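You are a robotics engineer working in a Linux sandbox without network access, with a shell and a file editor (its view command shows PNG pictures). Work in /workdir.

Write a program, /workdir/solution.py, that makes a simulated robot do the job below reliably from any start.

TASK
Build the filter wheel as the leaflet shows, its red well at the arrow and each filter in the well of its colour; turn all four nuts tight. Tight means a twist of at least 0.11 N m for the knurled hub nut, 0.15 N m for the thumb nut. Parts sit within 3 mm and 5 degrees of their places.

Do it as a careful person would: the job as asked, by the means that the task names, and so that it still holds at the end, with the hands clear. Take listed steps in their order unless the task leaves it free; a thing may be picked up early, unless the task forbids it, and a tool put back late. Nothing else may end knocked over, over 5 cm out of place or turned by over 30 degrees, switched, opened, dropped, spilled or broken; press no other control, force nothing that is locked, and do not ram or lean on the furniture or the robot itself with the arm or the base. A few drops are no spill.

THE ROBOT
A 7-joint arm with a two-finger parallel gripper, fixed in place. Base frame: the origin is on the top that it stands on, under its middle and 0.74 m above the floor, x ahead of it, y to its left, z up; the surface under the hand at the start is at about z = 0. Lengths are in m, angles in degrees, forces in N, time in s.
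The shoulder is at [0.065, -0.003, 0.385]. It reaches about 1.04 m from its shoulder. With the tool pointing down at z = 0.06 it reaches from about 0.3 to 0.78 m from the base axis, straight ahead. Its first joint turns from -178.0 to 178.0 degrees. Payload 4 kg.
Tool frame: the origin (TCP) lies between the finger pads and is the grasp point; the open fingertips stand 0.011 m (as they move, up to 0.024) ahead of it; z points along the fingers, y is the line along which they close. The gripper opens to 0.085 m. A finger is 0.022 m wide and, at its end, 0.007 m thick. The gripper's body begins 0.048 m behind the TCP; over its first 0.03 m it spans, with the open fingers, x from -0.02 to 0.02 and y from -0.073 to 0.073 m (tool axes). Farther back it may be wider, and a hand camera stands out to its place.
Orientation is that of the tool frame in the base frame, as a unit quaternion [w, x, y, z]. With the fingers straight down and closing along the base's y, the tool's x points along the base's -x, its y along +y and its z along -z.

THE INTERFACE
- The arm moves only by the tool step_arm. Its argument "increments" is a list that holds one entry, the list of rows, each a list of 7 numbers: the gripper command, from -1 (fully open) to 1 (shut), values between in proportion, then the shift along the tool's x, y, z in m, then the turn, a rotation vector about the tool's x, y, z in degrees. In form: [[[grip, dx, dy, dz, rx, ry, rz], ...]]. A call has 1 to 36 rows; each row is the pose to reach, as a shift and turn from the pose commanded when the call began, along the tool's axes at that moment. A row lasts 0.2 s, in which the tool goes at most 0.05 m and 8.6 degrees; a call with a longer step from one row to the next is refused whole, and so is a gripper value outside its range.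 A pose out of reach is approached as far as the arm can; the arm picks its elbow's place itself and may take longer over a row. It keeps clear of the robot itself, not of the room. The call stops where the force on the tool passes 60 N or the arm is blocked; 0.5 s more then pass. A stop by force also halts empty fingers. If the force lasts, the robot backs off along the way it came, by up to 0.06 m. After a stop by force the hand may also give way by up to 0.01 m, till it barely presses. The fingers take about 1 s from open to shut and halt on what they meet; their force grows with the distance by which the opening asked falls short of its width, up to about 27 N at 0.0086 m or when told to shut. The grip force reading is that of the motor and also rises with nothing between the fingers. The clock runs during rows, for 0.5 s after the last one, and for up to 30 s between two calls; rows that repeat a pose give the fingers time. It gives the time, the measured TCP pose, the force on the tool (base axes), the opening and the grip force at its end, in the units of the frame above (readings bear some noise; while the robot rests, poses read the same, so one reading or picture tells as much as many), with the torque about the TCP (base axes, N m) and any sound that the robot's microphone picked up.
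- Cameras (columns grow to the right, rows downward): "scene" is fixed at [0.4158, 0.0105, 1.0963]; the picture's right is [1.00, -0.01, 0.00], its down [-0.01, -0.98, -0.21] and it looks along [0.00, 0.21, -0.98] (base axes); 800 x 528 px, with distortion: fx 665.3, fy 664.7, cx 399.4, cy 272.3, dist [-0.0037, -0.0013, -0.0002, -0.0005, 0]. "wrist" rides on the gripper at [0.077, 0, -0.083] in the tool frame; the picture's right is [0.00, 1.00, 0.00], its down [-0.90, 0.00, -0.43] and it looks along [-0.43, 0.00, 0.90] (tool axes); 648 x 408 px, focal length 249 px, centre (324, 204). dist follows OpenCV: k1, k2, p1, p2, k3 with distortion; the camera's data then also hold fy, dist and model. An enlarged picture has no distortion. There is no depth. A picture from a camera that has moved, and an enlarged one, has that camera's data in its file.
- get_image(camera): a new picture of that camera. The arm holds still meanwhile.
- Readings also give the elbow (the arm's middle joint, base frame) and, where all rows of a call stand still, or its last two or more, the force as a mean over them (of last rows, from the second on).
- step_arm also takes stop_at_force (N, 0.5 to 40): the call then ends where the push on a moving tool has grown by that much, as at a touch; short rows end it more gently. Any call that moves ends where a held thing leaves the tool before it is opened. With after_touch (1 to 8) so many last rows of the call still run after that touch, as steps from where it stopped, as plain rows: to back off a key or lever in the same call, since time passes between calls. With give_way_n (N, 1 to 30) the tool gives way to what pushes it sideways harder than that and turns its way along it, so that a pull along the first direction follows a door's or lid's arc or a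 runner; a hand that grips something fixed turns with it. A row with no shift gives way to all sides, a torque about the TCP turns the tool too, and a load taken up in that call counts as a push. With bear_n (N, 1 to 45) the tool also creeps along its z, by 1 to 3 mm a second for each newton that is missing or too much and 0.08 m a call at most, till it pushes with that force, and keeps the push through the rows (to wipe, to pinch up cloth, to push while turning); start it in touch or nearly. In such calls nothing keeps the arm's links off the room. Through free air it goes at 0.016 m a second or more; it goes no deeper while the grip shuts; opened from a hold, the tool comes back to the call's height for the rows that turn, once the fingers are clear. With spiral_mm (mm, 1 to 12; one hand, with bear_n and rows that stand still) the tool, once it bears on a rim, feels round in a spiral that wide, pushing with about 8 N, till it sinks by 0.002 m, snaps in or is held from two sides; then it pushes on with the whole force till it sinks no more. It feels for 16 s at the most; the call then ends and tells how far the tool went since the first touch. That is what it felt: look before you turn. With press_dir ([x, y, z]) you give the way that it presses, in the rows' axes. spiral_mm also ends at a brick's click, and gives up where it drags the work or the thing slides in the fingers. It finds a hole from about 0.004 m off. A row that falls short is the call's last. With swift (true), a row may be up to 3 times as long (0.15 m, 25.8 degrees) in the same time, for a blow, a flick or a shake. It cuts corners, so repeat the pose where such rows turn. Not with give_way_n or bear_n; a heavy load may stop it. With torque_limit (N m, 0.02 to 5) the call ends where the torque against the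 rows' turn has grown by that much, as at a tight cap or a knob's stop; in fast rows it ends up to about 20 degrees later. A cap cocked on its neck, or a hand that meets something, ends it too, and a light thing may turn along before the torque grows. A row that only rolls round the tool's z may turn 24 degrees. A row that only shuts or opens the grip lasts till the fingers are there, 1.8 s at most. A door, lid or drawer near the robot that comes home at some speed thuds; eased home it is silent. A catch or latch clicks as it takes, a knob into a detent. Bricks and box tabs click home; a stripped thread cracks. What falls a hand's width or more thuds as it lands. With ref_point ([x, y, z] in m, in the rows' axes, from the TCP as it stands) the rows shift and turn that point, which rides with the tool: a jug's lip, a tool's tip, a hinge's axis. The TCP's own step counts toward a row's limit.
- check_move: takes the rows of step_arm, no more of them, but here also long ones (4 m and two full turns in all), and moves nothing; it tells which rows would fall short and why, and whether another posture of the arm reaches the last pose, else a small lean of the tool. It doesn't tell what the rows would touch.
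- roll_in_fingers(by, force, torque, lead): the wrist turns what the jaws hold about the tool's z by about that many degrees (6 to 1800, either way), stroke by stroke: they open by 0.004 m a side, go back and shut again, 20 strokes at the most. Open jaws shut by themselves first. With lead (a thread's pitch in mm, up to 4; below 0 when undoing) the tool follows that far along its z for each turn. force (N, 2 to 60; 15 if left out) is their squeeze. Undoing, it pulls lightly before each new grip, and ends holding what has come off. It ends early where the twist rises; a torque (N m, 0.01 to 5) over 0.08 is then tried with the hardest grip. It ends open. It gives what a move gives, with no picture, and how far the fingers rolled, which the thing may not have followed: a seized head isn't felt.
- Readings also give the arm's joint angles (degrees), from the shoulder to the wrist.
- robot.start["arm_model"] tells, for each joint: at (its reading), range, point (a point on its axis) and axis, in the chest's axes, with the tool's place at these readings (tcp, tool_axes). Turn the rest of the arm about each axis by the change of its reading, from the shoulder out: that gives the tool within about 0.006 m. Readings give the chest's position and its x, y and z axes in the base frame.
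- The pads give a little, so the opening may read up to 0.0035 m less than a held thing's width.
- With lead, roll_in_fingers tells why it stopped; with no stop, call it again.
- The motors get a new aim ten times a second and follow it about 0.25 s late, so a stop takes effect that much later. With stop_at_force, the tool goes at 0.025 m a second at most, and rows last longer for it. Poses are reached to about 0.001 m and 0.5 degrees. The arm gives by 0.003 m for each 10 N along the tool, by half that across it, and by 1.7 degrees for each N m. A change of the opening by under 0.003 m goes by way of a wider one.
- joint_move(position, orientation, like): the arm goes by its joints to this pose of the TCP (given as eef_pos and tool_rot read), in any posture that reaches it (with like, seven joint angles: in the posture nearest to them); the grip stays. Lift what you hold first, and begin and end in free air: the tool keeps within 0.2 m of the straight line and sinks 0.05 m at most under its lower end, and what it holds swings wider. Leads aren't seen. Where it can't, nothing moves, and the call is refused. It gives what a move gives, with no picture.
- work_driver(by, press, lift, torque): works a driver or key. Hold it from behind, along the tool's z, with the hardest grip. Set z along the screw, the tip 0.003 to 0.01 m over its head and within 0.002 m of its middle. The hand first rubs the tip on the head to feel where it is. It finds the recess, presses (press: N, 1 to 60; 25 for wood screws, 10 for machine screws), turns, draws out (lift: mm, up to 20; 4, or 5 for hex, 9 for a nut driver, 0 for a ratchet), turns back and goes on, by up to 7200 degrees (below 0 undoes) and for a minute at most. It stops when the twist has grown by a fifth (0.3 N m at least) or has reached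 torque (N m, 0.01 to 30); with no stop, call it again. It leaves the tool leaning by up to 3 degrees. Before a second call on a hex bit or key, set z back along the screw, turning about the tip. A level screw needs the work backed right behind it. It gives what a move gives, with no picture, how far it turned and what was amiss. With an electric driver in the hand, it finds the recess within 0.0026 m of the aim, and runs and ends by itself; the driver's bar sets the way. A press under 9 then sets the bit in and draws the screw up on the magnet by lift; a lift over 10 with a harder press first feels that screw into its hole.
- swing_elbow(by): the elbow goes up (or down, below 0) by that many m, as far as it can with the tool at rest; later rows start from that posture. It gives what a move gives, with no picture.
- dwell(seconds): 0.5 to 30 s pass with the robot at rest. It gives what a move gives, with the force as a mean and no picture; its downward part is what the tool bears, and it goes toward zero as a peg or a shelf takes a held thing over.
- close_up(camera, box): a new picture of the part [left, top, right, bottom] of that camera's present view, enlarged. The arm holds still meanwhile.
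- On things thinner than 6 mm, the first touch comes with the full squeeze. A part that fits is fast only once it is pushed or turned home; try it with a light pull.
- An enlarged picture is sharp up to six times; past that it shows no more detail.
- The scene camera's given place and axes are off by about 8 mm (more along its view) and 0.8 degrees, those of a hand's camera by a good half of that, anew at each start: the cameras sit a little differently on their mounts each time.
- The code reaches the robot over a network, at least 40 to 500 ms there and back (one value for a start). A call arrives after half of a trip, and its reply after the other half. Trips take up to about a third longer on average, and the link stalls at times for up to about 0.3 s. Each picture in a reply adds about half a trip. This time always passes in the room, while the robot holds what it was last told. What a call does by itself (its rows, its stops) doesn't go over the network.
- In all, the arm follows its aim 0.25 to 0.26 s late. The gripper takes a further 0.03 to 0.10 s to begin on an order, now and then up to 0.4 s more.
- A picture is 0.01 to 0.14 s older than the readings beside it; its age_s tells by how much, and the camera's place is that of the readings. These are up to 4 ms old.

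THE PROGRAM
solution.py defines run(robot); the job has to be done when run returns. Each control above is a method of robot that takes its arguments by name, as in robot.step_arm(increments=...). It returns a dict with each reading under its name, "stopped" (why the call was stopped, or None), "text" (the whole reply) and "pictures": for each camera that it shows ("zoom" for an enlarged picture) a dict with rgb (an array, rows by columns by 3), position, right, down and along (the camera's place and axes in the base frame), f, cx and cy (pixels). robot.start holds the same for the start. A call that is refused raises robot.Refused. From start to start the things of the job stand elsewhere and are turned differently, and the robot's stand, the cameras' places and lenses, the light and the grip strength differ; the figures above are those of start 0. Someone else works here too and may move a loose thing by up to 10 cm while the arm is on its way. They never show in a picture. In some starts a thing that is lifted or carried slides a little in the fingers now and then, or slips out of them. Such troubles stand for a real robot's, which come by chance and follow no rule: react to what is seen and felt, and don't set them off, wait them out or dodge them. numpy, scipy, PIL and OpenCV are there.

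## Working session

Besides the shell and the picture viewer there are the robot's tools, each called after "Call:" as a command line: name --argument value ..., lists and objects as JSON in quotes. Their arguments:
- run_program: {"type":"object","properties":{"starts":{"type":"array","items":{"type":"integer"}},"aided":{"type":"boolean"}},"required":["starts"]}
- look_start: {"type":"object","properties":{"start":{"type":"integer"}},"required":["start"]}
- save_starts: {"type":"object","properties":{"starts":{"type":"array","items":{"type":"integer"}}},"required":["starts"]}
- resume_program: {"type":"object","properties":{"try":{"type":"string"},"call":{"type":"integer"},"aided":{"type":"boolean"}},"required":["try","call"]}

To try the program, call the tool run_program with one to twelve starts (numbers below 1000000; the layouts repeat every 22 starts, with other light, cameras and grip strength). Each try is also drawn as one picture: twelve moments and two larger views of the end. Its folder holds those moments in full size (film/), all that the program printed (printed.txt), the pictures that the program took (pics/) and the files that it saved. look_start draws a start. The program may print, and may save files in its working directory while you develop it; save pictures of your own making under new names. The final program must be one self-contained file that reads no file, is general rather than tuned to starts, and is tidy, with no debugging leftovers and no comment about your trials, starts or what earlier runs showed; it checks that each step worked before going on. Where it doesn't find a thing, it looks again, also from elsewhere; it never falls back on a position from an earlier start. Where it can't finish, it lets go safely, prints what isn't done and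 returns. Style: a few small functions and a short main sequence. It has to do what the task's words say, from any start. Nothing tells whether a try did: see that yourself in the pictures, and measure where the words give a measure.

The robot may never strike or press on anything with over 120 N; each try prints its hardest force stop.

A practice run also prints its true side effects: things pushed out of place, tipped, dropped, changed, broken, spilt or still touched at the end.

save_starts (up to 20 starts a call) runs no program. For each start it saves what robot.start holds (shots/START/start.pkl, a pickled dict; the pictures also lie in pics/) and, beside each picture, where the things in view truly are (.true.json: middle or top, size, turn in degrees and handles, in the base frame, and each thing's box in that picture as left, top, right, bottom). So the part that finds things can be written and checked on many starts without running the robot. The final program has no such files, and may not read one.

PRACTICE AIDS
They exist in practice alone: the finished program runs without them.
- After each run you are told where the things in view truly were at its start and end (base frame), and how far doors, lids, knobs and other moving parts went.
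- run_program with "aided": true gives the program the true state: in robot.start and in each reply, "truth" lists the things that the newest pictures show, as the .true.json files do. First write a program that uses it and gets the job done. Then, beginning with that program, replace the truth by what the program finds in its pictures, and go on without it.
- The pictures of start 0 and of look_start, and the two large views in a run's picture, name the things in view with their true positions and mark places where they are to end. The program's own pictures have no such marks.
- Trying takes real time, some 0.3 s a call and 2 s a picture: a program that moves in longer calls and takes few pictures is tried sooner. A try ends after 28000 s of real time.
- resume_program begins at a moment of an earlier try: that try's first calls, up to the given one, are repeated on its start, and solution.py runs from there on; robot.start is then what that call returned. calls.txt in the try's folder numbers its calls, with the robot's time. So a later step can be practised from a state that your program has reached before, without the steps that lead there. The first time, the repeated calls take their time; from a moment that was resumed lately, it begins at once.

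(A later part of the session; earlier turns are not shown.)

```bash
cd /workdir && sed -n 620,1130p solution.py
```

```text
def base_edges(picture, pose):
    """The sensor's rim and the top edges of the plate, but for those whose side faces the camera."""
    eye = turned(picture.position - pose * [1, 1, 0], -pose[2]) - BASE_MIDDLE
    edges = [ring(SENSOR, 11.8 * MM)]
    for axis in (0, 1):
        for sign in (-1, 1):
            if sign * eye[axis] < BASE_HALF[axis]:
                middle = BASE_MIDDLE + UP * BASE_TOP + sign * BASE_HALF[axis] * np.eye(3)[axis]
                edges.append(line(middle - 0.08 * np.eye(3)[1 - axis], middle + 0.08 * np.eye(3)[1 - axis], 30))
    return joined(edges)


def blueness(picture):
    red, green, blue = cv2.split(picture.rgb)
    return (blue - red) / (blue + red + 30)


def find_base(picture, middle, half, yaw=None, step=2 * MM):
    """The base's pose from its blue plate, or None. The dark sensor tells which way it faces, unless a yaw is known."""
    x, y = np.meshgrid(span(middle[0], half, step), span(middle[1], half, step))
    blue = blueness(picture)
    mask = np.uint8(np.minimum(*(picture.sample(np.dstack([x, y, 0 * x + z]), blue) for z in (6 * MM, BASE_TOP))) > 0.28)
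    cv2.drawContours(mask, cv2.findContours(mask, cv2.RETR_EXTERNAL, cv2.CHAIN_APPROX_NONE)[0], -1, 1, cv2.FILLED)
    mask = cv2.morphologyEx(mask, cv2.MORPH_OPEN, cv2.getStructuringElement(cv2.MORPH_ELLIPSE, (21, 21)))
    for outline in cv2.findContours(mask, cv2.RETR_EXTERNAL, cv2.CHAIN_APPROX_NONE)[0]:
        (column, row), sides, angle = cv2.minAreaRect(outline)
        if all(abs(side * step - 0.19) < 0.027 for side in sides) and cv2.contourArea(outline) > 0.75 * np.prod(sides):
            centre = np.array([x[0, 0] + column * step, y[0, 0] + row * step, 0])
            poses = np.array([centre - turned(BASE_MIDDLE, turn) + UP * turn for turn in wrap(angle + np.arange(4) * 90)])
            if yaw is not None:
                return poses[np.argmin(np.abs(wrap(poses[:, 2] - yaw)))]
            sensor = picture.sample(placed(ring(SENSOR, 7 * MM)[0], poses), blue).mean(1)
            if np.sort(sensor)[0] < 0.7 * np.sort(sensor)[1]:
                return poses[np.argmin(sensor)]
    return None


def wheel_turn(picture, base):
    """By how much the mounted wheel's red well is off the arrow."""
    wells = joined(ring(well_place(colour) + UP * (WHEEL_SEAT + 9.3 * MM), 19.3 * MM) for colour in WELL_ANGLES)
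    rough = wheel_yaw(picture, base * [1, 1, 0] + UP * WHEEL_SEAT)
    pose, _ = best_of(lambda poses: picture.edge_score(*edges_at(wells, poses)), [base[0]], [base[1]], span(rough, 12, 0.25))
    return wrap(pose[2] - base[2])


def on_board(across, up):
    """Points of the leaflet's board, in a frame at the middle of its foot with y to the back."""
    across, up = np.broadcast_arrays(across, up)
    lean = np.radians(BOARD_LEAN)
    return np.stack([across, up * np.sin(lean), up * np.cos(lean) + 4 * MM], -1).reshape(-1, 3)


def find_leaflet(picture, base):
    """The pose of the leaflet's board, and a score: a printed rectangle with plain surroundings, facing the base."""
    grey = np.log(picture.rgb.min(2) + 40)
    busy = cv2.GaussianBlur(np.float32(cv2.morphologyEx(grey, cv2.MORPH_GRADIENT, np.ones((3, 3))) > 0.2), (0, 0), 2)
    half = BOARD_WIDTH / 2
    inside = on_board(*np.meshgrid(np.linspace(0.02 - half, half - 0.02, 13), np.linspace(0.02, 0.26, 9)))
    outside = np.concatenate([on_board(np.linspace(-half, half, 20), -0.02)]
                             + [on_board(side * (half + 0.02), np.linspace(0, 0.28, 10)) for side in (-1, 1)])
    outline = joined([line(*on_board([-half, half], 0), 40)]
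                     + [line(*on_board(across, [0, 0.2]), 16) for across in (-half, half)])

    def print_on(points, poses):
        """How busy those of the points are that the picture shows."""
        amount, shown = picture.sample(placed(points, poses), np.dstack([busy, np.ones_like(busy)])).mean(-2).T
        return amount / np.maximum(shown, 0.6)

    def printed(poses):
        return print_on(inside, poses) - print_on(outside, poses)

    def best_near(across):
        grid = combinations(span(across, 0.04, 0.02), span(0.3, 0.18, 0.015), np.arange(-180, 180, 5))
        rough = base * [1, 1, 0] + turned(grid[:, None], grid[:, 2])[:, 0]
        x, y, yaw = rough[printed(rough).argmax()]
        pose, score = best_of(lambda poses: picture.edge_score(*edges_at(outline, poses)),
                              span(x, 0.05, 3 * MM), span(y, 0.05, 3 * MM), span(yaw, 12, 1))
        return pose, score * (printed(pose) > 0.15)

    return max(map(best_near, span(0, 0.2, 0.1)), key=lambda found: found[1])


def behind_board(picture, leaflet, point):
    """Whether the line of sight to a point of the table passes through the leaflet."""
    half = BOARD_WIDTH / 2 + 0.005
    corners = placed(on_board([-half, half, half, -half], [0, 0, BOARD_LENGTH, BOARD_LENGTH]), leaflet)
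    shadow = picture.position + (corners - picture.position) * picture.position[2] / np.maximum(
        picture.position[2] - corners[:, 2:], 0.01)
    return cv2.pointPolygonTest(np.float32(shadow[:, :2]), tuple(point[:2].tolist()), False) > 0


def calibrate(pictures, base):
    """From several views of the base: the hand camera's mounting error, the base's pose and the table's level."""
    edges = {picture.blue_only(): base_edges(picture, base) for picture in pictures}

    def model(values, picture):
        picture.correct(values[:6])
        points, directions = edges_at(edges[picture], values[6:9])
        return points + UP * values[9], directions

    values, matched = fit(list(edges), model, np.r_[np.zeros(6), base, 0], np.r_[[MM] * 8, 0.3, 0.2 * MM],
                          np.array([14, 10, 6, 3, 1.5, 0.8, 0.5]) * MM)
    return values[:6], values[6:9], values[9], matched.mean()


def refine_base(picture, guess):
    """The base's exact pose, or None where too little of its outline matches, lengthwise or crosswise."""
    edges = base_edges(picture, guess)
    pose, matched = fit([picture.blue_only()], lambda values, _: edges_at(edges, values), guess,
                        np.array([MM, MM, 1]), np.array([6, 3, 1.5, 0.7]) * MM)
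    support = (edges[1][matched, :2] ** 2).sum(0)
    return pose if support.min() > 14 else None


# ------------------------------------------------------------------ the arm

SHOULDER = np.array([0.06, 0, 0.385])
WRIST_BACK = 0.3095
CAMERA = np.array([0.0769, 0, -0.083])
CAMERA_PITCH = 25.5
FULL_OPENING = 0.0853
LARGEST_MISS = 10 * MM
WIDE_VIEW = (133, 0, 515, 240)
BASE_VIEW = (70, 0, 578, 320)


class Setback(Exception):
    """A step that didn't work this time."""


class Unfinished(Exception):
    """A step that can't be done."""


@dataclass(frozen=True, eq=False)
class Pose:
    """A tool pose: the camera's side faces the heading, and a tilt leans the fingers that way."""
    point: np.ndarray
    heading: float
    tilt: float = 0.0

    @property
    def axes(self):
        c, s = np.cos(np.radians(self.tilt)), np.sin(np.radians(self.tilt))
        return turned([[c, 0, s], [0, -1, 0], [s, 0, -c]], self.heading).T

    @property
    def polar(self):
        """Radius and azimuth about the first joint, height, the wrist's turn from straight out, tilt."""
        azimuth = bearing(self.point - SHOULDER)
        return np.array([apart(self.point, SHOULDER), azimuth, self.point[2], wrap(self.heading - azimuth), self.tilt])

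    @staticmethod
    def from_polar(radius, azimuth, height, turn, tilt):
        return Pose(SHOULDER * [1, 1, 0] + radius * unit(azimuth) + UP * height, azimuth + turn, tilt)

    @staticmethod
    def from_axes(point, axes):
        return Pose(point, bearing(axes[:, 0]), np.degrees(np.arcsin(axes[2, 0])))

    def shifted(self, by):
        return Pose(self.point + by, self.heading, self.tilt)

    def at_height(self, z):
        return self.shifted(UP * (z - self.point[2]))

    def in_reach(self):
        stretch = np.linalg.norm(self.point - WRIST_BACK * self.axes[:, 2] - SHOULDER)
        return 0.25 < stretch < 0.728 and abs(self.polar[3]) < 160


def path(polars, step):
    """Poses from the first polar pose through the others, at most one step apart."""
    poses = []
    for a, b in zip(polars, polars[1:]):
        d = b - a
        length = np.linalg.norm([d[0], np.radians(d[1]) * max(a[0], b[0]), d[2]])
        count = int(np.ceil(max(length / step, np.hypot(d[1] + d[3], d[4]) / 7.5, 0.1)))
        poses += [Pose.from_polar(*(a + d * k / count)) for k in range(1, count + 1)]
    return poses


def above(pose, height):
    """Where the tool comes from and goes to: straight up, or back along the fingers where they lean inward."""
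    return pose.shifted(height * (UP if pose.tilt > -2 else -pose.axes[:, 2]))


def tip_ahead(opening):
    """How far the fingertips stand ahead of the TCP at this opening."""
    return np.sqrt(0.0575 ** 2 - (0.037 - (FULL_OPENING - opening) / 2) ** 2) - 0.033


def hand_points(opening):
    """Points on the outside of the fingers, the gripper, its camera and the wrist, in the tool frame."""
    half, tip = opening / 2 / MM, tip_ahead(opening) / MM
    sections = [(11, half, tip), (11, half + 7, tip), (11, half + 9, tip - 15), (12, half + 13, tip - 30),
                (16, half + 22, tip - 40), (20, half + 30, tip - 50), (20, 68, -60), (20, 68, -90)]
    fingers = [(k * x, side * y, z) for x, y, z in sections for k in (-1, -0.5, 0, 0.5, 1) for side in (-1, 1)]
    boxes = [(x, side * y, z) for x, y, z in [(-57, 17, -80), (-57, 17, -118), (65, 15, -76), (92, 15, -76),
                                              (99, 15, -105), (78, 48, -128), (78, 48, -168)] for side in (-1, 0, 1)]
    body = [ring(UP * z, radius, 12)[0] for z, radius in [(-80, 40), (-130, 40), (-200, 45), (-260, 55), (-320, 60)]]
    return np.concatenate([fingers, boxes, *body]) * MM


@dataclass(eq=False)
class Held:
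    """A part in the fingers, described as it will stand when it is put down."""
    thing: Thing
    offset: np.ndarray      # of its foot, in the tool frame
    yaw: float              # from the tool's heading
    tilt: float             # of the tool
    width: float
    mark: Sighting = None   # how the hand camera saw it, if the grip is upright and centred

    def pose_for(self, foot, heading):
        """The tool pose that has the part's foot at this point."""
        pose = Pose(foot, heading, self.tilt)
        return pose.shifted(-pose.axes @ self.offset)

    def outline(self):
        if self.thing.kind == 'cover':      # the yaw of one that fell is not known
            rim = ring(np.zeros(3), 0.127, 48)[0] if self.thing.floor else polygon(COVER_CORNERS, 12)[0]
        else:
            rim = ring(np.zeros(3), footprint(self.thing)[0], 16)[0]
        points = np.concatenate([rim * share for share in np.linspace(1, 0.2, 5 if self.thing.kind in LARGE else 2)] + [rim + UP * 4 * MM])
        return self.offset + turned(points, self.yaw) @ Pose(UP, 0, self.tilt).axes


class Arm:
    """The robot's controls, in a frame whose z is zero on the table."""

    def __init__(self, robot):
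        self.robot = robot
        self.opening, self.held = FULL_OPENING, None
        self.level, self.mount, self.scene_shift = 0.0, np.zeros(6), np.zeros(3)
        self.note(robot.start)

    def note(self, reply, aim=None):
        """Takes in a reply. Each move misses its aim by a little and the next counts from the aim, so that is kept too."""
        self.reply, self.width = reply, reply['width']
        self.axes = Rotation.from_quat(np.roll(reply['tool_rot'], -1)).as_matrix()
        self.pose = Pose.from_axes(np.array(reply['eef_pos']) - UP * self.level, self.axes)
        if aim is None or reply['stopped'] or 'out of reach' in reply['text']:
            self.aim, self.aim_axes = self.pose, self.axes
        else:
            miss, twist = self.pose.point - aim.point, Rotation.from_matrix(aim.axes.T @ self.axes).as_rotvec()
            share = np.clip(np.linalg.norm(miss) / LARGEST_MISS, 0.25, 1)
            self.aim_axes = aim.axes @ Rotation.from_rotvec(share * twist).as_matrix()
            self.aim = Pose.from_axes(aim.point + share * miss, self.aim_axes)
        self.polar = self.aim.polar
        roll = reply['joint angles'][4] + reply['joint angles'][6]
        self.polar[3] = roll + wrap(self.polar[3] - roll)
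        return reply

    def order(self, control, **arguments):
        try:
            return getattr(self.robot, control)(**arguments)
        except self.robot.Refused as refusal:
            raise Setback(f'the robot refused: {refusal}') from None

    def shape(self):
        """Points on the hand and on what it holds, in the tool frame."""
        hand = hand_points(max(self.width, self.opening))
        return np.concatenate([hand, self.held.outline()]) if self.held else hand

    def foot(self):
        """Where the middle of the held part's underside is."""
        return self.pose.point + self.axes @ self.held.offset

    def rows(self, poses):
        grip = float(np.clip(1 - 2 * self.opening / FULL_OPENING, -1, 1))
        return [[[grip, *map(float, (pose.point - self.aim.point) @ self.aim_axes),
                  *map(float, Rotation.from_matrix(self.aim_axes.T @ pose.axes).as_rotvec(degrees=True))] for pose in poses]]

    def steps(self, waypoints, step=0.04):
        return path([self.polar] + [pose.polar for pose in waypoints], step)

    def play(self, poses, **options):
        """Runs through the poses, less than half a turn to a call. Gives the reason for a stop, or None."""
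        while poses:
            count = next((i for i, pose in enumerate(poses[:36]) if np.trace(self.aim_axes.T @ pose.axes) < -0.85), 36)
            part, poses = poses[:max(count, 1)], poses[max(count, 1):]
            if self.note(self.order('step_arm', increments=self.rows(part), **options), part[-1])['stopped']:
                return self.reply['stopped']
        return None

    def follow(self, poses):
        stopped = self.play(poses + poses[-1:])
        if stopped or np.linalg.norm(self.pose.point - poses[-1].point) > LARGEST_MISS:
            raise Setback(f'a move ended short ({stopped})')

    def move(self, *waypoints, step=0.04):
        """A move through free air."""
        self.follow(self.steps(waypoints, step))

    def go_toward(self, polars, step):
        """A move through free air that need only go as far as the arm can."""
        poses = path([self.polar, *np.array(polars)], step)
        if self.play(poses + poses[-1:]):
            raise Setback(f'a move ended short ({self.reply["stopped"]})')

    def withdraw(self, height):
        """Backs off to this height, then unwinds the wrist if it is near the end of its range."""
        top = above(self.aim, max(height - self.aim.point[2], 0)).polar
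        top[3] = self.polar[3] + wrap(top[3] - self.polar[3])
        self.go_toward([top, np.r_[top[:3], np.clip(top[3], -150, 150), top[4]]], 0.02)

    def raise_elbow(self):
        """Brings the elbow back up if steep poses have made it drift to one side."""
        wrist = self.pose.point - WRIST_BACK * self.axes[:, 2]
        aside = (self.reply['elbow'] - SHOULDER) @ unit(bearing(wrist - SHOULDER) + 90)
        if abs(aside) > 0.1:
            self.note(self.order('swing_elbow', by=0.3))

    def wrist_flipped(self):
        """Steep poses can flip the wrist over, and then it can't turn through its middle."""
        return abs(self.reply['joint angles'][4]) > 80

    def take_usual_posture(self):
        """From a parked pose: stretches the wrist, where the two postures are close, and changes over."""
        pose = Pose.from_polar(0.56, self.polar[1], 0.37, 0, 40)
        self.go_toward([pose.polar], 0.04)
        self.note(self.order('joint_move', position=list(pose.point), like=[pose.heading, 15, 0, 110, 0, 15, 0],
                             orientation=list(np.roll(Rotation.from_matrix(pose.axes).as_quat(), 1))))

    def feel(self, pose, force, step=2 * MM):
        """Moves slowly toward a pose and stops at a touch. Tells whether it touched."""
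        stopped = self.play(self.steps([pose], step), stop_at_force=force)
        if stopped and 'force' not in stopped:
            raise Setback(stopped)
        return stopped is not None

    def work_in(self, spiral_mm):
        """Bears down on a rim and feels round for the hole."""
        self.note(self.order('step_arm', increments=self.rows([self.aim] * 3), bear_n=10, spiral_mm=spiral_mm))

    def set_fingers(self, opening):
        self.opening = opening
        grip = self.rows([self.aim])[0][0][0]
        self.note(self.order('step_arm', increments=[[[grip, 0, 0, 0, 0, 0, 0]] * 2]), self.aim)

    def can_follow(self, waypoints):
        poses = self.steps(waypoints)
        picks = np.unique(np.linspace(0, len(poses) - 1, 30).round().astype(int))
        return 'every row is in reach' in self.order('check_move', increments=self.rows([poses[i] for i in picks]))['text']

    def wrist_picture(self, box=WIDE_VIEW):
        raw = self.order('close_up', camera='wrist', box=[int(round(edge)) for edge in box])['pictures']['zoom']
        return Picture(raw, self.pose.point + self.axes @ CAMERA, self.mount)

    def wrist_zoom(self, point, half):
        """An enlarged picture of what lies within half of a point."""
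        c, s = np.cos(np.radians(CAMERA_PITCH)), np.sin(np.radians(CAMERA_PITCH))
        axes = np.array([[0, -c, -s], [1, 0, 0], [0, -s, c]])
        local = ((point - self.pose.point) @ self.axes - CAMERA) @ axes - self.mount[:3]
        size = np.clip(249 * half / local[2], 34, 204) * np.array([324 / 204, 1])
        middle = np.clip(249 * local[:2] / local[2] + [324, 204], size, [648, 408] - size)
        return self.wrist_picture([*(middle - size), *(middle + size)])

    def scene_picture(self, box=(0, 0, 800, 528)):
        raw = self.order('close_up', camera='scene', box=list(box))['pictures']['zoom']
        return Picture(raw, raw['position'] + self.scene_shift)


# ------------------------------------------------------------------ the table: what is where, and ways round it

ABOVE_POSTS = 0.088
WORK_AREA, SEARCH_AREA = (0.42, 0.28), (0.72, 0.4)     # how far they extend from the base, along the table and across it
WALL = 0.145    # the hand stays within this far behind the leaflet's foot, which leaves room for the forearm


def solid(point, radius, height, half=(0, 0), yaw=0):
    """An upright block with round corners that stands on the table."""
    return [point[0], point[1], yaw, half[0], half[1], radius, height]


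def solids_of(thing):
    if thing.lean:
        radius, height = footprint(thing)
        return [solid(thing.pose, radius, thing.floor + height)]
    found = [solid(thing.pose, radius * MM, thing.floor + top * MM) for radius, _, top in KINDS[thing.kind].body]
    if thing.kind == 'cover':
        middle, small = placed(np.array([COVER_MIDDLE, SENSOR]), thing.pose)
        found += [solid(small, 16.4 * MM, thing.floor + 13.4 * MM),
                  solid(middle, 0, thing.floor + COVER_PLATE, COVER_HALF, thing.pose[2])]
    return found


def beside(points, solids):
    """How far each point is from each solid, seen from above."""
    offset = points.reshape(-1, 1, 3)[..., :2] - solids[:, :2]
    local = np.stack([(offset * unit(solids[:, 2] + turn)[:, :2]).sum(-1) for turn in (0, 90)], -1)
    excess = np.abs(local) - solids[:, 3:5]
    return np.linalg.norm(np.maximum(excess, 0), axis=-1) + np.minimum(excess.max(-1), 0) - solids[:, 5]


ROBOT = np.array([solid([0.008, 0.05], 0, 0.1, (0.11, 0.172)), solid(SHOULDER, 0.05, 0.45), solid([-0.03, 0.16], 0.04, 1)])


def within(point, pose, middle, half):
    """Whether a point is over a rectangle that is given in the frame of a pose."""
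    return np.all(np.abs(turned((point - pose) * [1, 1, 0], -pose[2]) - middle)[:2] < half)


class Table:
    """What is known of the work place."""

    def __init__(self):
        self.base = self.leaflet = None
        self.wheel_turn = 0.0   # by which the mounted wheel's red well is off the arrow
        self.things = []        # the loose parts
        self.fitted = []        # the steps done
        self.fallen_at = None   # where the part that is to be fitted has left the hand
        self.misses = []        # sightings on which the fingers closed and did not find the part

    def place(self, step):
        return placed(turned(step.place, self.wheel_turn * (step.kind == 'cell')), self.base)

    def model(self):
        """The parts on the base."""
        return [Thing(step.kind, self.place(step) + UP * self.base[2], step.colour, 1, 0, step.seat) for step in self.fitted]

    def on_base(self, point):
        return within(point, self.base, BASE_MIDDLE, BASE_HALF)

    def in_area(self, point, half):
        return within(point, np.r_[self.base[:2], self.leaflet[2]], 0, half)

    def blocks(self, without=None):
        """The base and the parts. Of the thing left out, only a cover's small ring counts."""
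        found = [solid(placed(BASE_MIDDLE, self.base), 0, BASE_TOP, BASE_HALF + MM, self.base[2]),
                 solid(self.base, 6.5 * MM, 69.3 * MM)] + [solid(post, 4.5 * MM, 68 * MM) for post in placed(POSTS, self.base)]
        for thing in self.things + self.model():
            found += solids_of(thing) if thing is not without else solids_of(thing)[1:2] * (thing.kind == 'cover')
        return np.array(found)

    def solids(self, gripping=None):
        """All obstacles but the leaflet. Except to grip a thing, the hand keeps out of the space that the model will fill."""
        space = [solid(self.base, 64 * MM, 72 * MM)] + [solid(post, 12 * MM, 72 * MM) for post in placed(POSTS, self.base)]
        return np.concatenate([ROBOT, self.blocks(gripping)] + [space] * (gripping is None))

    def floors(self, points):
        """The height of the highest broad surface at each point."""
        broad = np.array([block for block in self.blocks() if block[3] + block[5] > 0.03])
        return ((beside(points, broad) < 0) * broad[:, 6]).max(1)

    def is_fitted(self, thing, feet):
        """For each of these places, whether a part like this one is built in there."""
        return sum((apart(feet, part.pose) < 0.012 for part in self.model() if is_like(part, thing)), 0 * feet[..., 0]) > 0

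    def possible(self, thing, shifts):
        """Those of the shifts that keep a fallen part near what could bear it, and out of the fitted and the large parts."""
        feet = thing.foot + shifts
        free = feet[:, 2] > -3 * MM if thing.kind in LARGE else np.abs(feet[:, 2] - self.floors(feet) - 4 * MM) < 18 * MM
        for part in self.model() + [other for other in self.things if other.kind in LARGE and other.kind != thing.kind]:
            for *axis, radius, top in solids_of(part):
                if KINDS[thing.kind].rings[-1][0] * MM < radius < 0.03:
                    free &= (apart(feet, axis) > 0.012) | (feet[:, 2] > top - 5 * MM)
        free &= ~self.is_fitted(thing, feet) & ((thing.kind != 'cell') | (apart(feet, self.base) > 0.012))
        if not free.any():
            raise Setback('it cannot be resting there')
        return shifts[free]

    def room(self, points, solids):
        """The least distance from these points to an obstacle."""
        points = points.reshape(-1, 3)
        x, y, z = turned(points - self.leaflet * [1, 1, 0], -self.leaflet[2]).T
        lean = np.radians(BOARD_LEAN)
        board = np.max([np.abs(x) - BOARD_WIDTH / 2, z * np.sin(lean) - y * np.cos(lean), z - 0.26], 0)
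        return min(np.maximum(beside(points, solids), points[:, 2:] - solids[:, 6]).min(),
                   (board - np.minimum(z / 8, 0.01)).min(), (WALL - y).min())

    def room_for(self, poses, shape, gripping=None):
        """The same for a shape that rides with the tool, through these poses."""
        points = np.array([pose.point + shape @ pose.axes.T for pose in poses])
        return self.room(points, self.solids(gripping)) if points[..., 2].min() > 0 else -1.0

    def is_loose(self, picture, thing):
        """False for what only looks like a part on the table: a drawing on the leaflet, a bit of the model or of the robot."""
        top = picture.project(thing.foot + UP * footprint(thing)[1])
        return self.in_area(thing.pose, SEARCH_AREA) and not (
            self.on_base(thing.pose) or behind_board(picture, self.leaflet, thing.pose) or beside(thing.foot, ROBOT).min() < 0
            or any(apart(picture.on_level(top, part.floor + footprint(part)[1]), part.pose) < 0.012 for part in self.model()))

    def update(self, found):
        """Takes new sightings in the place of older ones at the same spots, unless these were much clearer."""
        found = [new for new in distinct(found) if not any(
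            covers(old, new) and rank(old) > rank(new) + 0.1 and old.kind != new.kind for old in self.things)]
        self.things = found + [old for old in self.things if not any(
            apart(old.pose, new.pose) < (0.02 if old.kind == new.kind else 0.015) for new in found)]
        return found

    def forget_on_base(self):
        self.things = [thing for thing in self.things if not self.on_base(thing.pose)]

    def candidates(self, kind, colour):
        return sorted((thing for thing in self.things if thing.kind == kind and colour in (None, thing.colour)
                       and sum(apart(thing.pose, other.pose) < 0.008 for other in self.misses) < 2), key=lambda thing: -thing.score)


def route(arm, table, goal):
    """Waypoints to a goal in free air: straight if that is clear, else higher or nearer to the robot."""
    shape = arm.shape()
    here, there = arm.polar, goal.polar
    options = [[goal]]
    for height in (max(here[2], there[2]), ABOVE_POSTS + 0.05, 0.2, 0.32):
        options.append([arm.aim.at_height(height), goal.at_height(height), goal])
        for radius in (0.45, 0.33):
            inner = [Pose.from_polar(radius, end[1], height, np.clip(end[3], -150, 150), 0) for end in (here, there)]
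            options += [inner + [goal], [arm.aim.at_height(height)] + inner + [goal.at_height(height), goal]]
    wanted = min(0.012, table.room_for([arm.pose, goal], shape) - 2 * MM)
```

```bash
cd /workdir && sed -n 1130,1480p solution.py
```

```text
    wanted = min(0.012, table.room_for([arm.pose, goal], shape) - 2 * MM)
    for waypoints in options:
        poses = arm.steps(waypoints, 0.015)
        turning_back = next((i for i, pose in enumerate(poses) if pose.in_reach()), 0)
        if all(pose.in_reach() for pose in poses[turning_back:]) and table.room_for(poses, shape) > wanted:
            return waypoints
    return None


def travel(arm, table, goal):
    waypoints = route(arm, table, goal)
    if waypoints is None:
        raise Setback('no clear way there')
    arm.move(*waypoints)


def first_possible(arm, table, plans):
    """Of (cost, poses) pairs, the cheapest whose poses the arm can get to and run through; and the way there."""
    for _, poses in sorted(plans, key=lambda plan: plan[0])[:40]:
        waypoints = route(arm, table, poses[0])
        if waypoints and arm.can_follow(waypoints + poses[1:]):
            return poses, waypoints
    raise Setback('the arm finds no way to get there')


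def viewpoint(point, heading, tilt, distance, off_centre=12):
    """The tool pose that has a point this far from the camera, a little above the picture's middle."""
    sight = Pose(point, heading, tilt - CAMERA_PITCH + off_centre).axes[:, 2]
    return Pose(point - distance * sight - Pose(point, heading, tilt).axes @ CAMERA, heading, tilt)


def take_view(arm, table, plans):
    """Goes to the best of these viewpoints, in the arm's usual posture."""
    if arm.wrist_flipped():
        park(arm, -20)
        arm.take_usual_posture()
        park(arm, -20)
    if not arm.held:
        arm.opening = FULL_OPENING
    arm.move(*first_possible(arm, table, plans)[1])
    arm.raise_elbow()


def aim_camera(arm, table, point, distance, heading=None):
    """Brings the hand camera over a point, with the tool as upright and as near to this heading as it can be."""
    azimuth, shape, plans = bearing(point - SHOULDER), hand_points(FULL_OPENING), []
    for turn in range(-150, 151, 30):
        for tilt in (0, -12, 12, -24, 24, -36, 36, 48):
            for extra in (0, 0.05):
                pose = viewpoint(point, azimuth + turn, tilt, distance + extra)
                if pose.point[2] > 0.07 and pose.in_reach() and table.room_for([pose], shape) > 0.02:
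                    swing = abs(turn - wrap((azimuth if heading is None else heading) - azimuth))
                    plans.append((abs(tilt) + swing / 10 + extra * 200, [pose]))
    take_view(arm, table, plans)


def park(arm, azimuth):
    """Draws the hand up and in, and swings it to this azimuth."""
    radius, here, height, turn, _ = arm.polar
    turn = np.clip(turn, -150, 150)
    arm.go_toward([[min(radius, 0.6), here, max(height, 0.22), turn, 0], [0.36, here, 0.3, turn, 0], [0.36, azimuth, 0.3, 0, 0]], 0.04)


def loose_parts(table, picture, middle, half, sought):
    """The upright parts in a square of the table; and the sought kind however it lies, unless it stands in the middle."""
    things = distinct(thing for thing in find_parts(picture, middle, half) if table.is_loose(picture, thing))
    if sought and sought.kind not in LARGE and not any(
            is_like(thing, sought) and thing.score > 0.5 and apart(thing.pose, middle) < 0.02 for thing in things):
        spots = likely_spots(picture, middle, half, colours_of(sought), [thing for thing in things if thing.score > 0.65])
        guesses = [Thing(sought.kind, spot, sought.colour, 0, 90, floor) for spot, floor in zip(spots, table.floors(spots))]
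        guesses = [guess for guess in guesses if table.is_loose(picture, guess)][:6]
        tumbled = [resting_pose([picture], guess, rests(guess.kind), table.possible(guess, around(13))) for guess in guesses]
        things += [thing for thing in tumbled if thing.score > 0.45]
    return things


def survey(arm, table, sought=None):
    """Looks for loose parts with the scene camera, tile by tile."""
    if sought:
        park(arm, -85)
    tiles = [(left, top, left + 300, top + 198) for top in (0, 165, 330) for left in (0, 250, 500)]
    table.update([thing for tile in tiles for thing in loose_parts(table, arm.scene_picture(tile), table.base, 0.68, sought)])


def glance(arm, table, point, half, sought):
    """Looks for loose parts round a point with the hand camera."""
    return table.update(loose_parts(table, arm.wrist_picture(), point, half, sought))


def other_side(arm):
    """A heading well away from the present one, within the wrist's range."""
    return arm.polar[1] + arm.polar[3] - np.copysign(140, arm.polar[3])


def measure_base(arm, table, heading):
    """Looks at the base from over its spindle, and updates its pose and the wheel's turn."""
    for height in (0.15, 0.24, 0.3):
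        travel(arm, table, Pose(table.base * [1, 1, 0] + UP * height, heading))
        picture = arm.wrist_picture(BASE_VIEW)
        pose = refine_base(picture, table.base)
        if pose is None:
            rough = find_base(picture, table.base, 0.3, table.base[2])
            pose = None if rough is None else refine_base(picture, rough)
        if pose is not None:
            moved, table.base = apart(pose, table.base), pose
            if moved < 0.01:
                break
    else:
        raise Setback('the base is not where it was')
    table.wheel_turn = wheel_turn(picture, table.base)


def search_aloft(arm, table, sought):
    """Looks from two sides for a part that rests on others: a small one on the model, a large one where it fell."""
    large, pictures, found = sought.kind in LARGE, [], []
    if large and table.fallen_at is None:
        return
    middle = (table.fallen_at if large else table.base) * [1, 1, 0]
    if not large:
        measure_base(arm, table, bearing(table.base - SHOULDER))
    for _ in range(2):
        aim_camera(arm, table, middle + UP * WHEEL_SEAT, 0.27, other_side(arm))
        pictures.append(arm.wrist_picture())
    for spot in middle + turned(combinations(span(0, 0.08, 0.04), span(0, 0.08, 0.04), 0), table.base[2]):
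        guess = Thing(sought.kind, spot, sought.colour, 0, 90, 0.035 if large else table.floors(spot)[0] + 4 * MM)
        leans = (0, 20, 40) if large else {30, 60, *rests(guess.kind)}
        found.append(resting_pose(pictures, guess, leans, table.possible(guess, around(24, 36))))
    found = distinct(thing for thing in found if thing.score > 0.4)
    table.things += found[:3]


def overview(arm, azimuth, by_hand):
    """A picture of the whole work place: the scene camera's with the arm parked aside, or the hand camera's from high up."""
    park(arm, azimuth)
    if not by_hand:
        return arm.scene_picture()
    arm.move(Pose.from_polar(0.42, azimuth, 0.4, 0, 12))
    return arm.wrist_picture((0, 0, 648, 408))


def find_work_place(table, picture):
    """Finds the base, though not which way it faces, and the leaflet."""
    table.base, table.things = find_base(picture, SHOULDER + [0.3, 0.1, 0], 0.7, 0), []
    if table.base is None:
        raise Setback('the base is not in sight')
    table.leaflet, score = find_leaflet(picture, table.base)
    if score < 0.55:
        raise Setback('the leaflet is not in sight')


def views_of_base(arm, table):
    """Pictures of the base from several sides. The first one corrects its pose."""
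    azimuth, pictures = bearing(table.base - SHOULDER), []
    for turn, tilt, distance, aside in ((0, 0, 0.33, 0), (-120, 0, 0.25, 0.04), (-40, 0, 0.22, -0.04),
                                        (110, 0, 0.23, 0.04), (0, -20, 0.27, 0)):
        pose = viewpoint(table.base * [1, 1, 0] + aside * unit(azimuth + turn + 90), azimuth + turn, tilt, distance, 8)
        try:
            take_view(arm, table, [(0, [pose])])
        except Setback:
            continue
        picture = arm.wrist_picture(BASE_VIEW)
        seen = table.base if pictures else find_base(picture, table.base, 0.3)
        if seen is not None:
            table.base, pictures = seen, pictures + [picture]
    if len(pictures) < 4:
        raise Setback('too few views of the base')
    return pictures


def calibrate_cameras(arm, table):
    """Measures the hand camera's mounting on the base, and shifts what the scene camera saw to match."""
    rough, pictures = table.base, views_of_base(arm, table)
    mount, base, level, agreement = calibrate(pictures, table.base)
    if agreement < 0.7:
        raise Setback('the views of the base disagree')
    table.base, arm.mount, arm.level, arm.scene_shift = base, mount, level, (base - rough) * [1, 1, 0]
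    arm.note(arm.reply)
    table.leaflet = table.leaflet + arm.scene_shift
    for thing in table.things:
        thing.pose = thing.pose + arm.scene_shift


def get_bearings(arm, table):
    """Learns where everything is."""
    for azimuth, by_hand in ((-85, False), (-45, False), (15, True), (40, True), (-10, True)):
        try:
            find_work_place(table, overview(arm, azimuth, by_hand))
            survey(arm, table)
            calibrate_cameras(arm, table)
            return
        except Setback as trouble:
            print(f'First look: {trouble}.')
    raise Unfinished('the work place was not made out')


# ------------------------------------------------------------------ picking up and setting down

SPARE_OPENING = 10 * MM
TILTS = (0, -8, 10, -16, 20, -24, 30, -30, -36, -42, 40, 48, 54)


def grip_width(thing, heading):
    """A tumbled part is gripped by its round side, by its ends, or askew."""
    kind, endwise = KINDS[thing.kind], abs(thing.axes[:, 2] @ unit(heading + 90)) * (thing.kind not in LARGE)
    return (kind.grip[0] * np.sqrt(max(1 - endwise ** 2, 0)) + (kind.height + 1) * endwise) * MM


def righting(thing, heading, tilt):
    """The change of tilt that takes a part so gripped to its next rest on the way to upright; 0 if there is none."""
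    along = np.cos(np.radians(heading - thing.pose[2]))
    if thing.kind in LARGE:
        turn = thing.lean * along
    elif thing.lean == 180:
        turn = 90 if tilt < 0 else -90
    else:
        turn = thing.lean * np.sign(along) * (abs(along) > 0.99)
    return turn if min(TILTS) <= tilt + turn <= max(TILTS) else 0


def grasp_pose(thing, heading, tilt):
    """The tool pose whose pads meet the part's sides, with the fingertips just clear of what lies below."""
    sine, cosine, along = np.sin(np.radians(tilt)), np.cos(np.radians(tilt)), Pose(UP, heading, tilt).axes[:, 2]
    if thing.lean % 180:
        depth = (thing.middle[2] - thing.floor - 1.5 * MM - 11 * MM * abs(sine)) / cosine
        tips = thing.middle + (3 * MM if thing.kind in LARGE else min(depth, 5 * MM)) * along
    else:
        clear = 1.3 if thing.lean else 3 if tilt and thing.kind == 'cell' else KINDS[thing.kind].grip[1]
        tips = thing.foot + MM * (clear * UP + 11 * (abs(sine) * UP + sine * cosine * unit(heading)))
    return Pose(tips - tip_ahead(grip_width(thing, heading)) * along, heading, tilt)


def grasp_room(table, thing, pose):
    """The room in mm that the hand has on its way down to a grip, and as it closes."""
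    sweep, width = [above(pose, height) for height in (0.06, 0.04, 0.02, 0.01, 0)], grip_width(thing, pose.heading)
    if not all(step.in_reach() for step in sweep):
        return -np.inf
    return min(table.room_for(sweep, hand_points(width + SPARE_OPENING), thing),
               table.room_for([pose], hand_points(width), thing)) / MM


def grasp_poses(thing):
    """Grips to choose from, each with a cost for being rough: askew, shallow, or with the part off the middle of the pads."""
    if thing.lean and thing.kind in LARGE:
        for turn, tilt in combinations(range(0, 360, 20), TILTS):
            askew = apart(thing.lean * unit(turn), [-tilt, 0])
            if askew < 28:
                yield 4 * askew, grasp_pose(thing, thing.pose[2] + turn, tilt)
        return
    azimuth = bearing(thing.pose - SHOULDER)
    for tilt in TILTS:
        if thing.lean % 180:
            headings = thing.pose[2] + np.arange(4) * 90
        else:
            headings = span(azimuth, 150 if tilt == 0 else 120 if thing.lean or thing.floor else 60, 10)
        grips = [(0, grasp_pose(thing, heading, tilt)) for heading in headings]
        if tilt in (0, -16, 20, 40) and thing.kind not in LARGE:
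            grips += [(45, grasp_pose(thing, heading, tilt).shifted(shift * MM * unit(heading)))
                      for heading in thing.pose[2] + np.arange(20) * 18 for shift in (-6, 0, 6)]
        yield from grips
        if thing.floor:
            yield from ((roughness + 12, pose.shifted(3 * MM * UP)) for roughness, pose in grips)


def grasp_plans(table, thing, tried):
    """Ways to grip a part, with their costs.

    Best is one with room to spare and not tried before: upright for an upright part, else one that can right it.
    """
    plans = []
    for roughness, pose in grasp_poses(thing):
        final_turn = wrap(pose.heading - thing.pose[2] + table.base[2] - bearing(table.base - SHOULDER))
        room = grasp_room(table, thing, pose)
        if room < -2 or thing.kind in KEYED and not (pose.tilt or thing.floor) and abs(final_turn) > 140:
            continue
        change = righting(thing, pose.heading, pose.tilt)
        if change and thing.kind not in LARGE:
            cost = abs(pose.tilt + change / 2 - 9) + 5 * (pose.tilt > 0) - 60
        else:
            cost = 30 * (pose.tilt != 0) + abs(pose.tilt) / 2
        repeats = sum(abs(wrap(2 * (pose.heading - heading))) < 50 for heading in tried)
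        cost += roughness + abs(pose.polar[3]) / 30 + 15 * repeats - 8 * min(room, 3) - min(room, 12)
        plans.append((cost, [above(pose, 0.06), pose]))
    return plans


def enlarged(arm, kind, foot):
    half = 0.075 if kind in KEYED else (KINDS[kind].radius + 10) * MM
    return arm.wrist_zoom(foot + UP * KINDS[kind].height * MM, half)


def inspect(arm, kind, foot, yaw, sideways=3.2):
    """Takes an enlarged picture of a part, and compares it with the place where it should be."""
    seen = sight(enlarged(arm, kind, foot), kind, foot, yaw, sideways)
    return seen


def measure_aloft(arm, table, thing):
    """Corrects the pose of a part that may rest on anything and lean any way, from two enlarged pictures."""
    pictures = [arm.wrist_zoom(thing.middle, 0.04)]
    aim_camera(arm, table, thing.middle, 0.19, other_side(arm))
    pictures.append(arm.wrist_zoom(thing.middle, 0.04))
    leans = (0, 12, 19, 26, 33, 40, 47) if thing.kind in LARGE else {*range(10, 90, 10), *rests(thing.kind)}
    rest = resting_pose(pictures, thing, leans, table.possible(thing, around(12, 24)))
    thing.pose, thing.lean, thing.floor = rest.pose, rest.lean, rest.floor * (rest.floor > 2.5 * MM)
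    return rest.score > (0.45 if colours_of(thing)[0] in ('white', 'black') else 0.6)


def measure(arm, table, thing):
    """Corrects a part's pose from close by. Tells whether the pictures show the part."""
    small = thing.kind not in LARGE
    if table.floors(ring(thing.foot, footprint(thing)[0] + 2 * MM)[0]).any() if small else table.fallen_at is not None:
        if not measure_aloft(arm, table, thing):
            return False
        if thing.floor or thing.lean % 180:
            return True
    picture = enlarged(arm, thing.kind, thing.foot)
    if small:
        rest = resting_pose([picture], thing, rests(thing.kind), around(9))
        if 'nut' in thing.kind and rest.lean % 180 == 0:
            rest = resting_pose([picture], rest, [180 * int(is_inverted(picture, rest))], around(3))
        thing.pose, thing.lean = rest.pose, rest.lean
        if thing.lean:
            return rest.score > 0.4
    seen = sight(picture, thing.kind, thing.foot, thing.pose[2])
    thing.pose = thing.pose + seen.change
    return seen.score > 0.3


def confirm(arm, table, guess):
    """Looks at a sighting from close by. Gives the part with its exact pose, or None if it isn't there."""
    plans = grasp_plans(table, guess, ())
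    heading = min(plans, key=lambda plan: plan[0])[1][1].heading if plans else None
    try:
        aim_camera(arm, table, guess.foot + UP * footprint(guess)[1], 0.23 if guess.kind in KEYED else 0.19, heading)
    finally:
        table.things.remove(guess)
    seen = table.update([replace(guess)]) if guess.floor else glance(arm, table, guess.pose, 0.16, guess)
    for thing in sorted(seen, key=lambda thing: apart(thing.pose, guess.pose)):
        if is_like(thing, guess) and apart(thing.pose, guess.pose) < 0.03:
            table.things.remove(thing)
            if measure(arm, table, thing) and not table.is_fitted(thing, thing.foot):
                if thing.kind == 'hub nut' and thing.lean == 90 and abs(wrap(thing.pose[2] - guess.pose[2])) > 90:
                    thing.pose[2] += 180    # its ends look alike, so the top is where it was put
                table.forget_on_base()
                table.things.append(thing)
                return thing
    return None


def looks(arm, table, sought):
    """Ever wider searches, one after each yield: round the hand, on other things, by the scene camera, patch by patch."""
```

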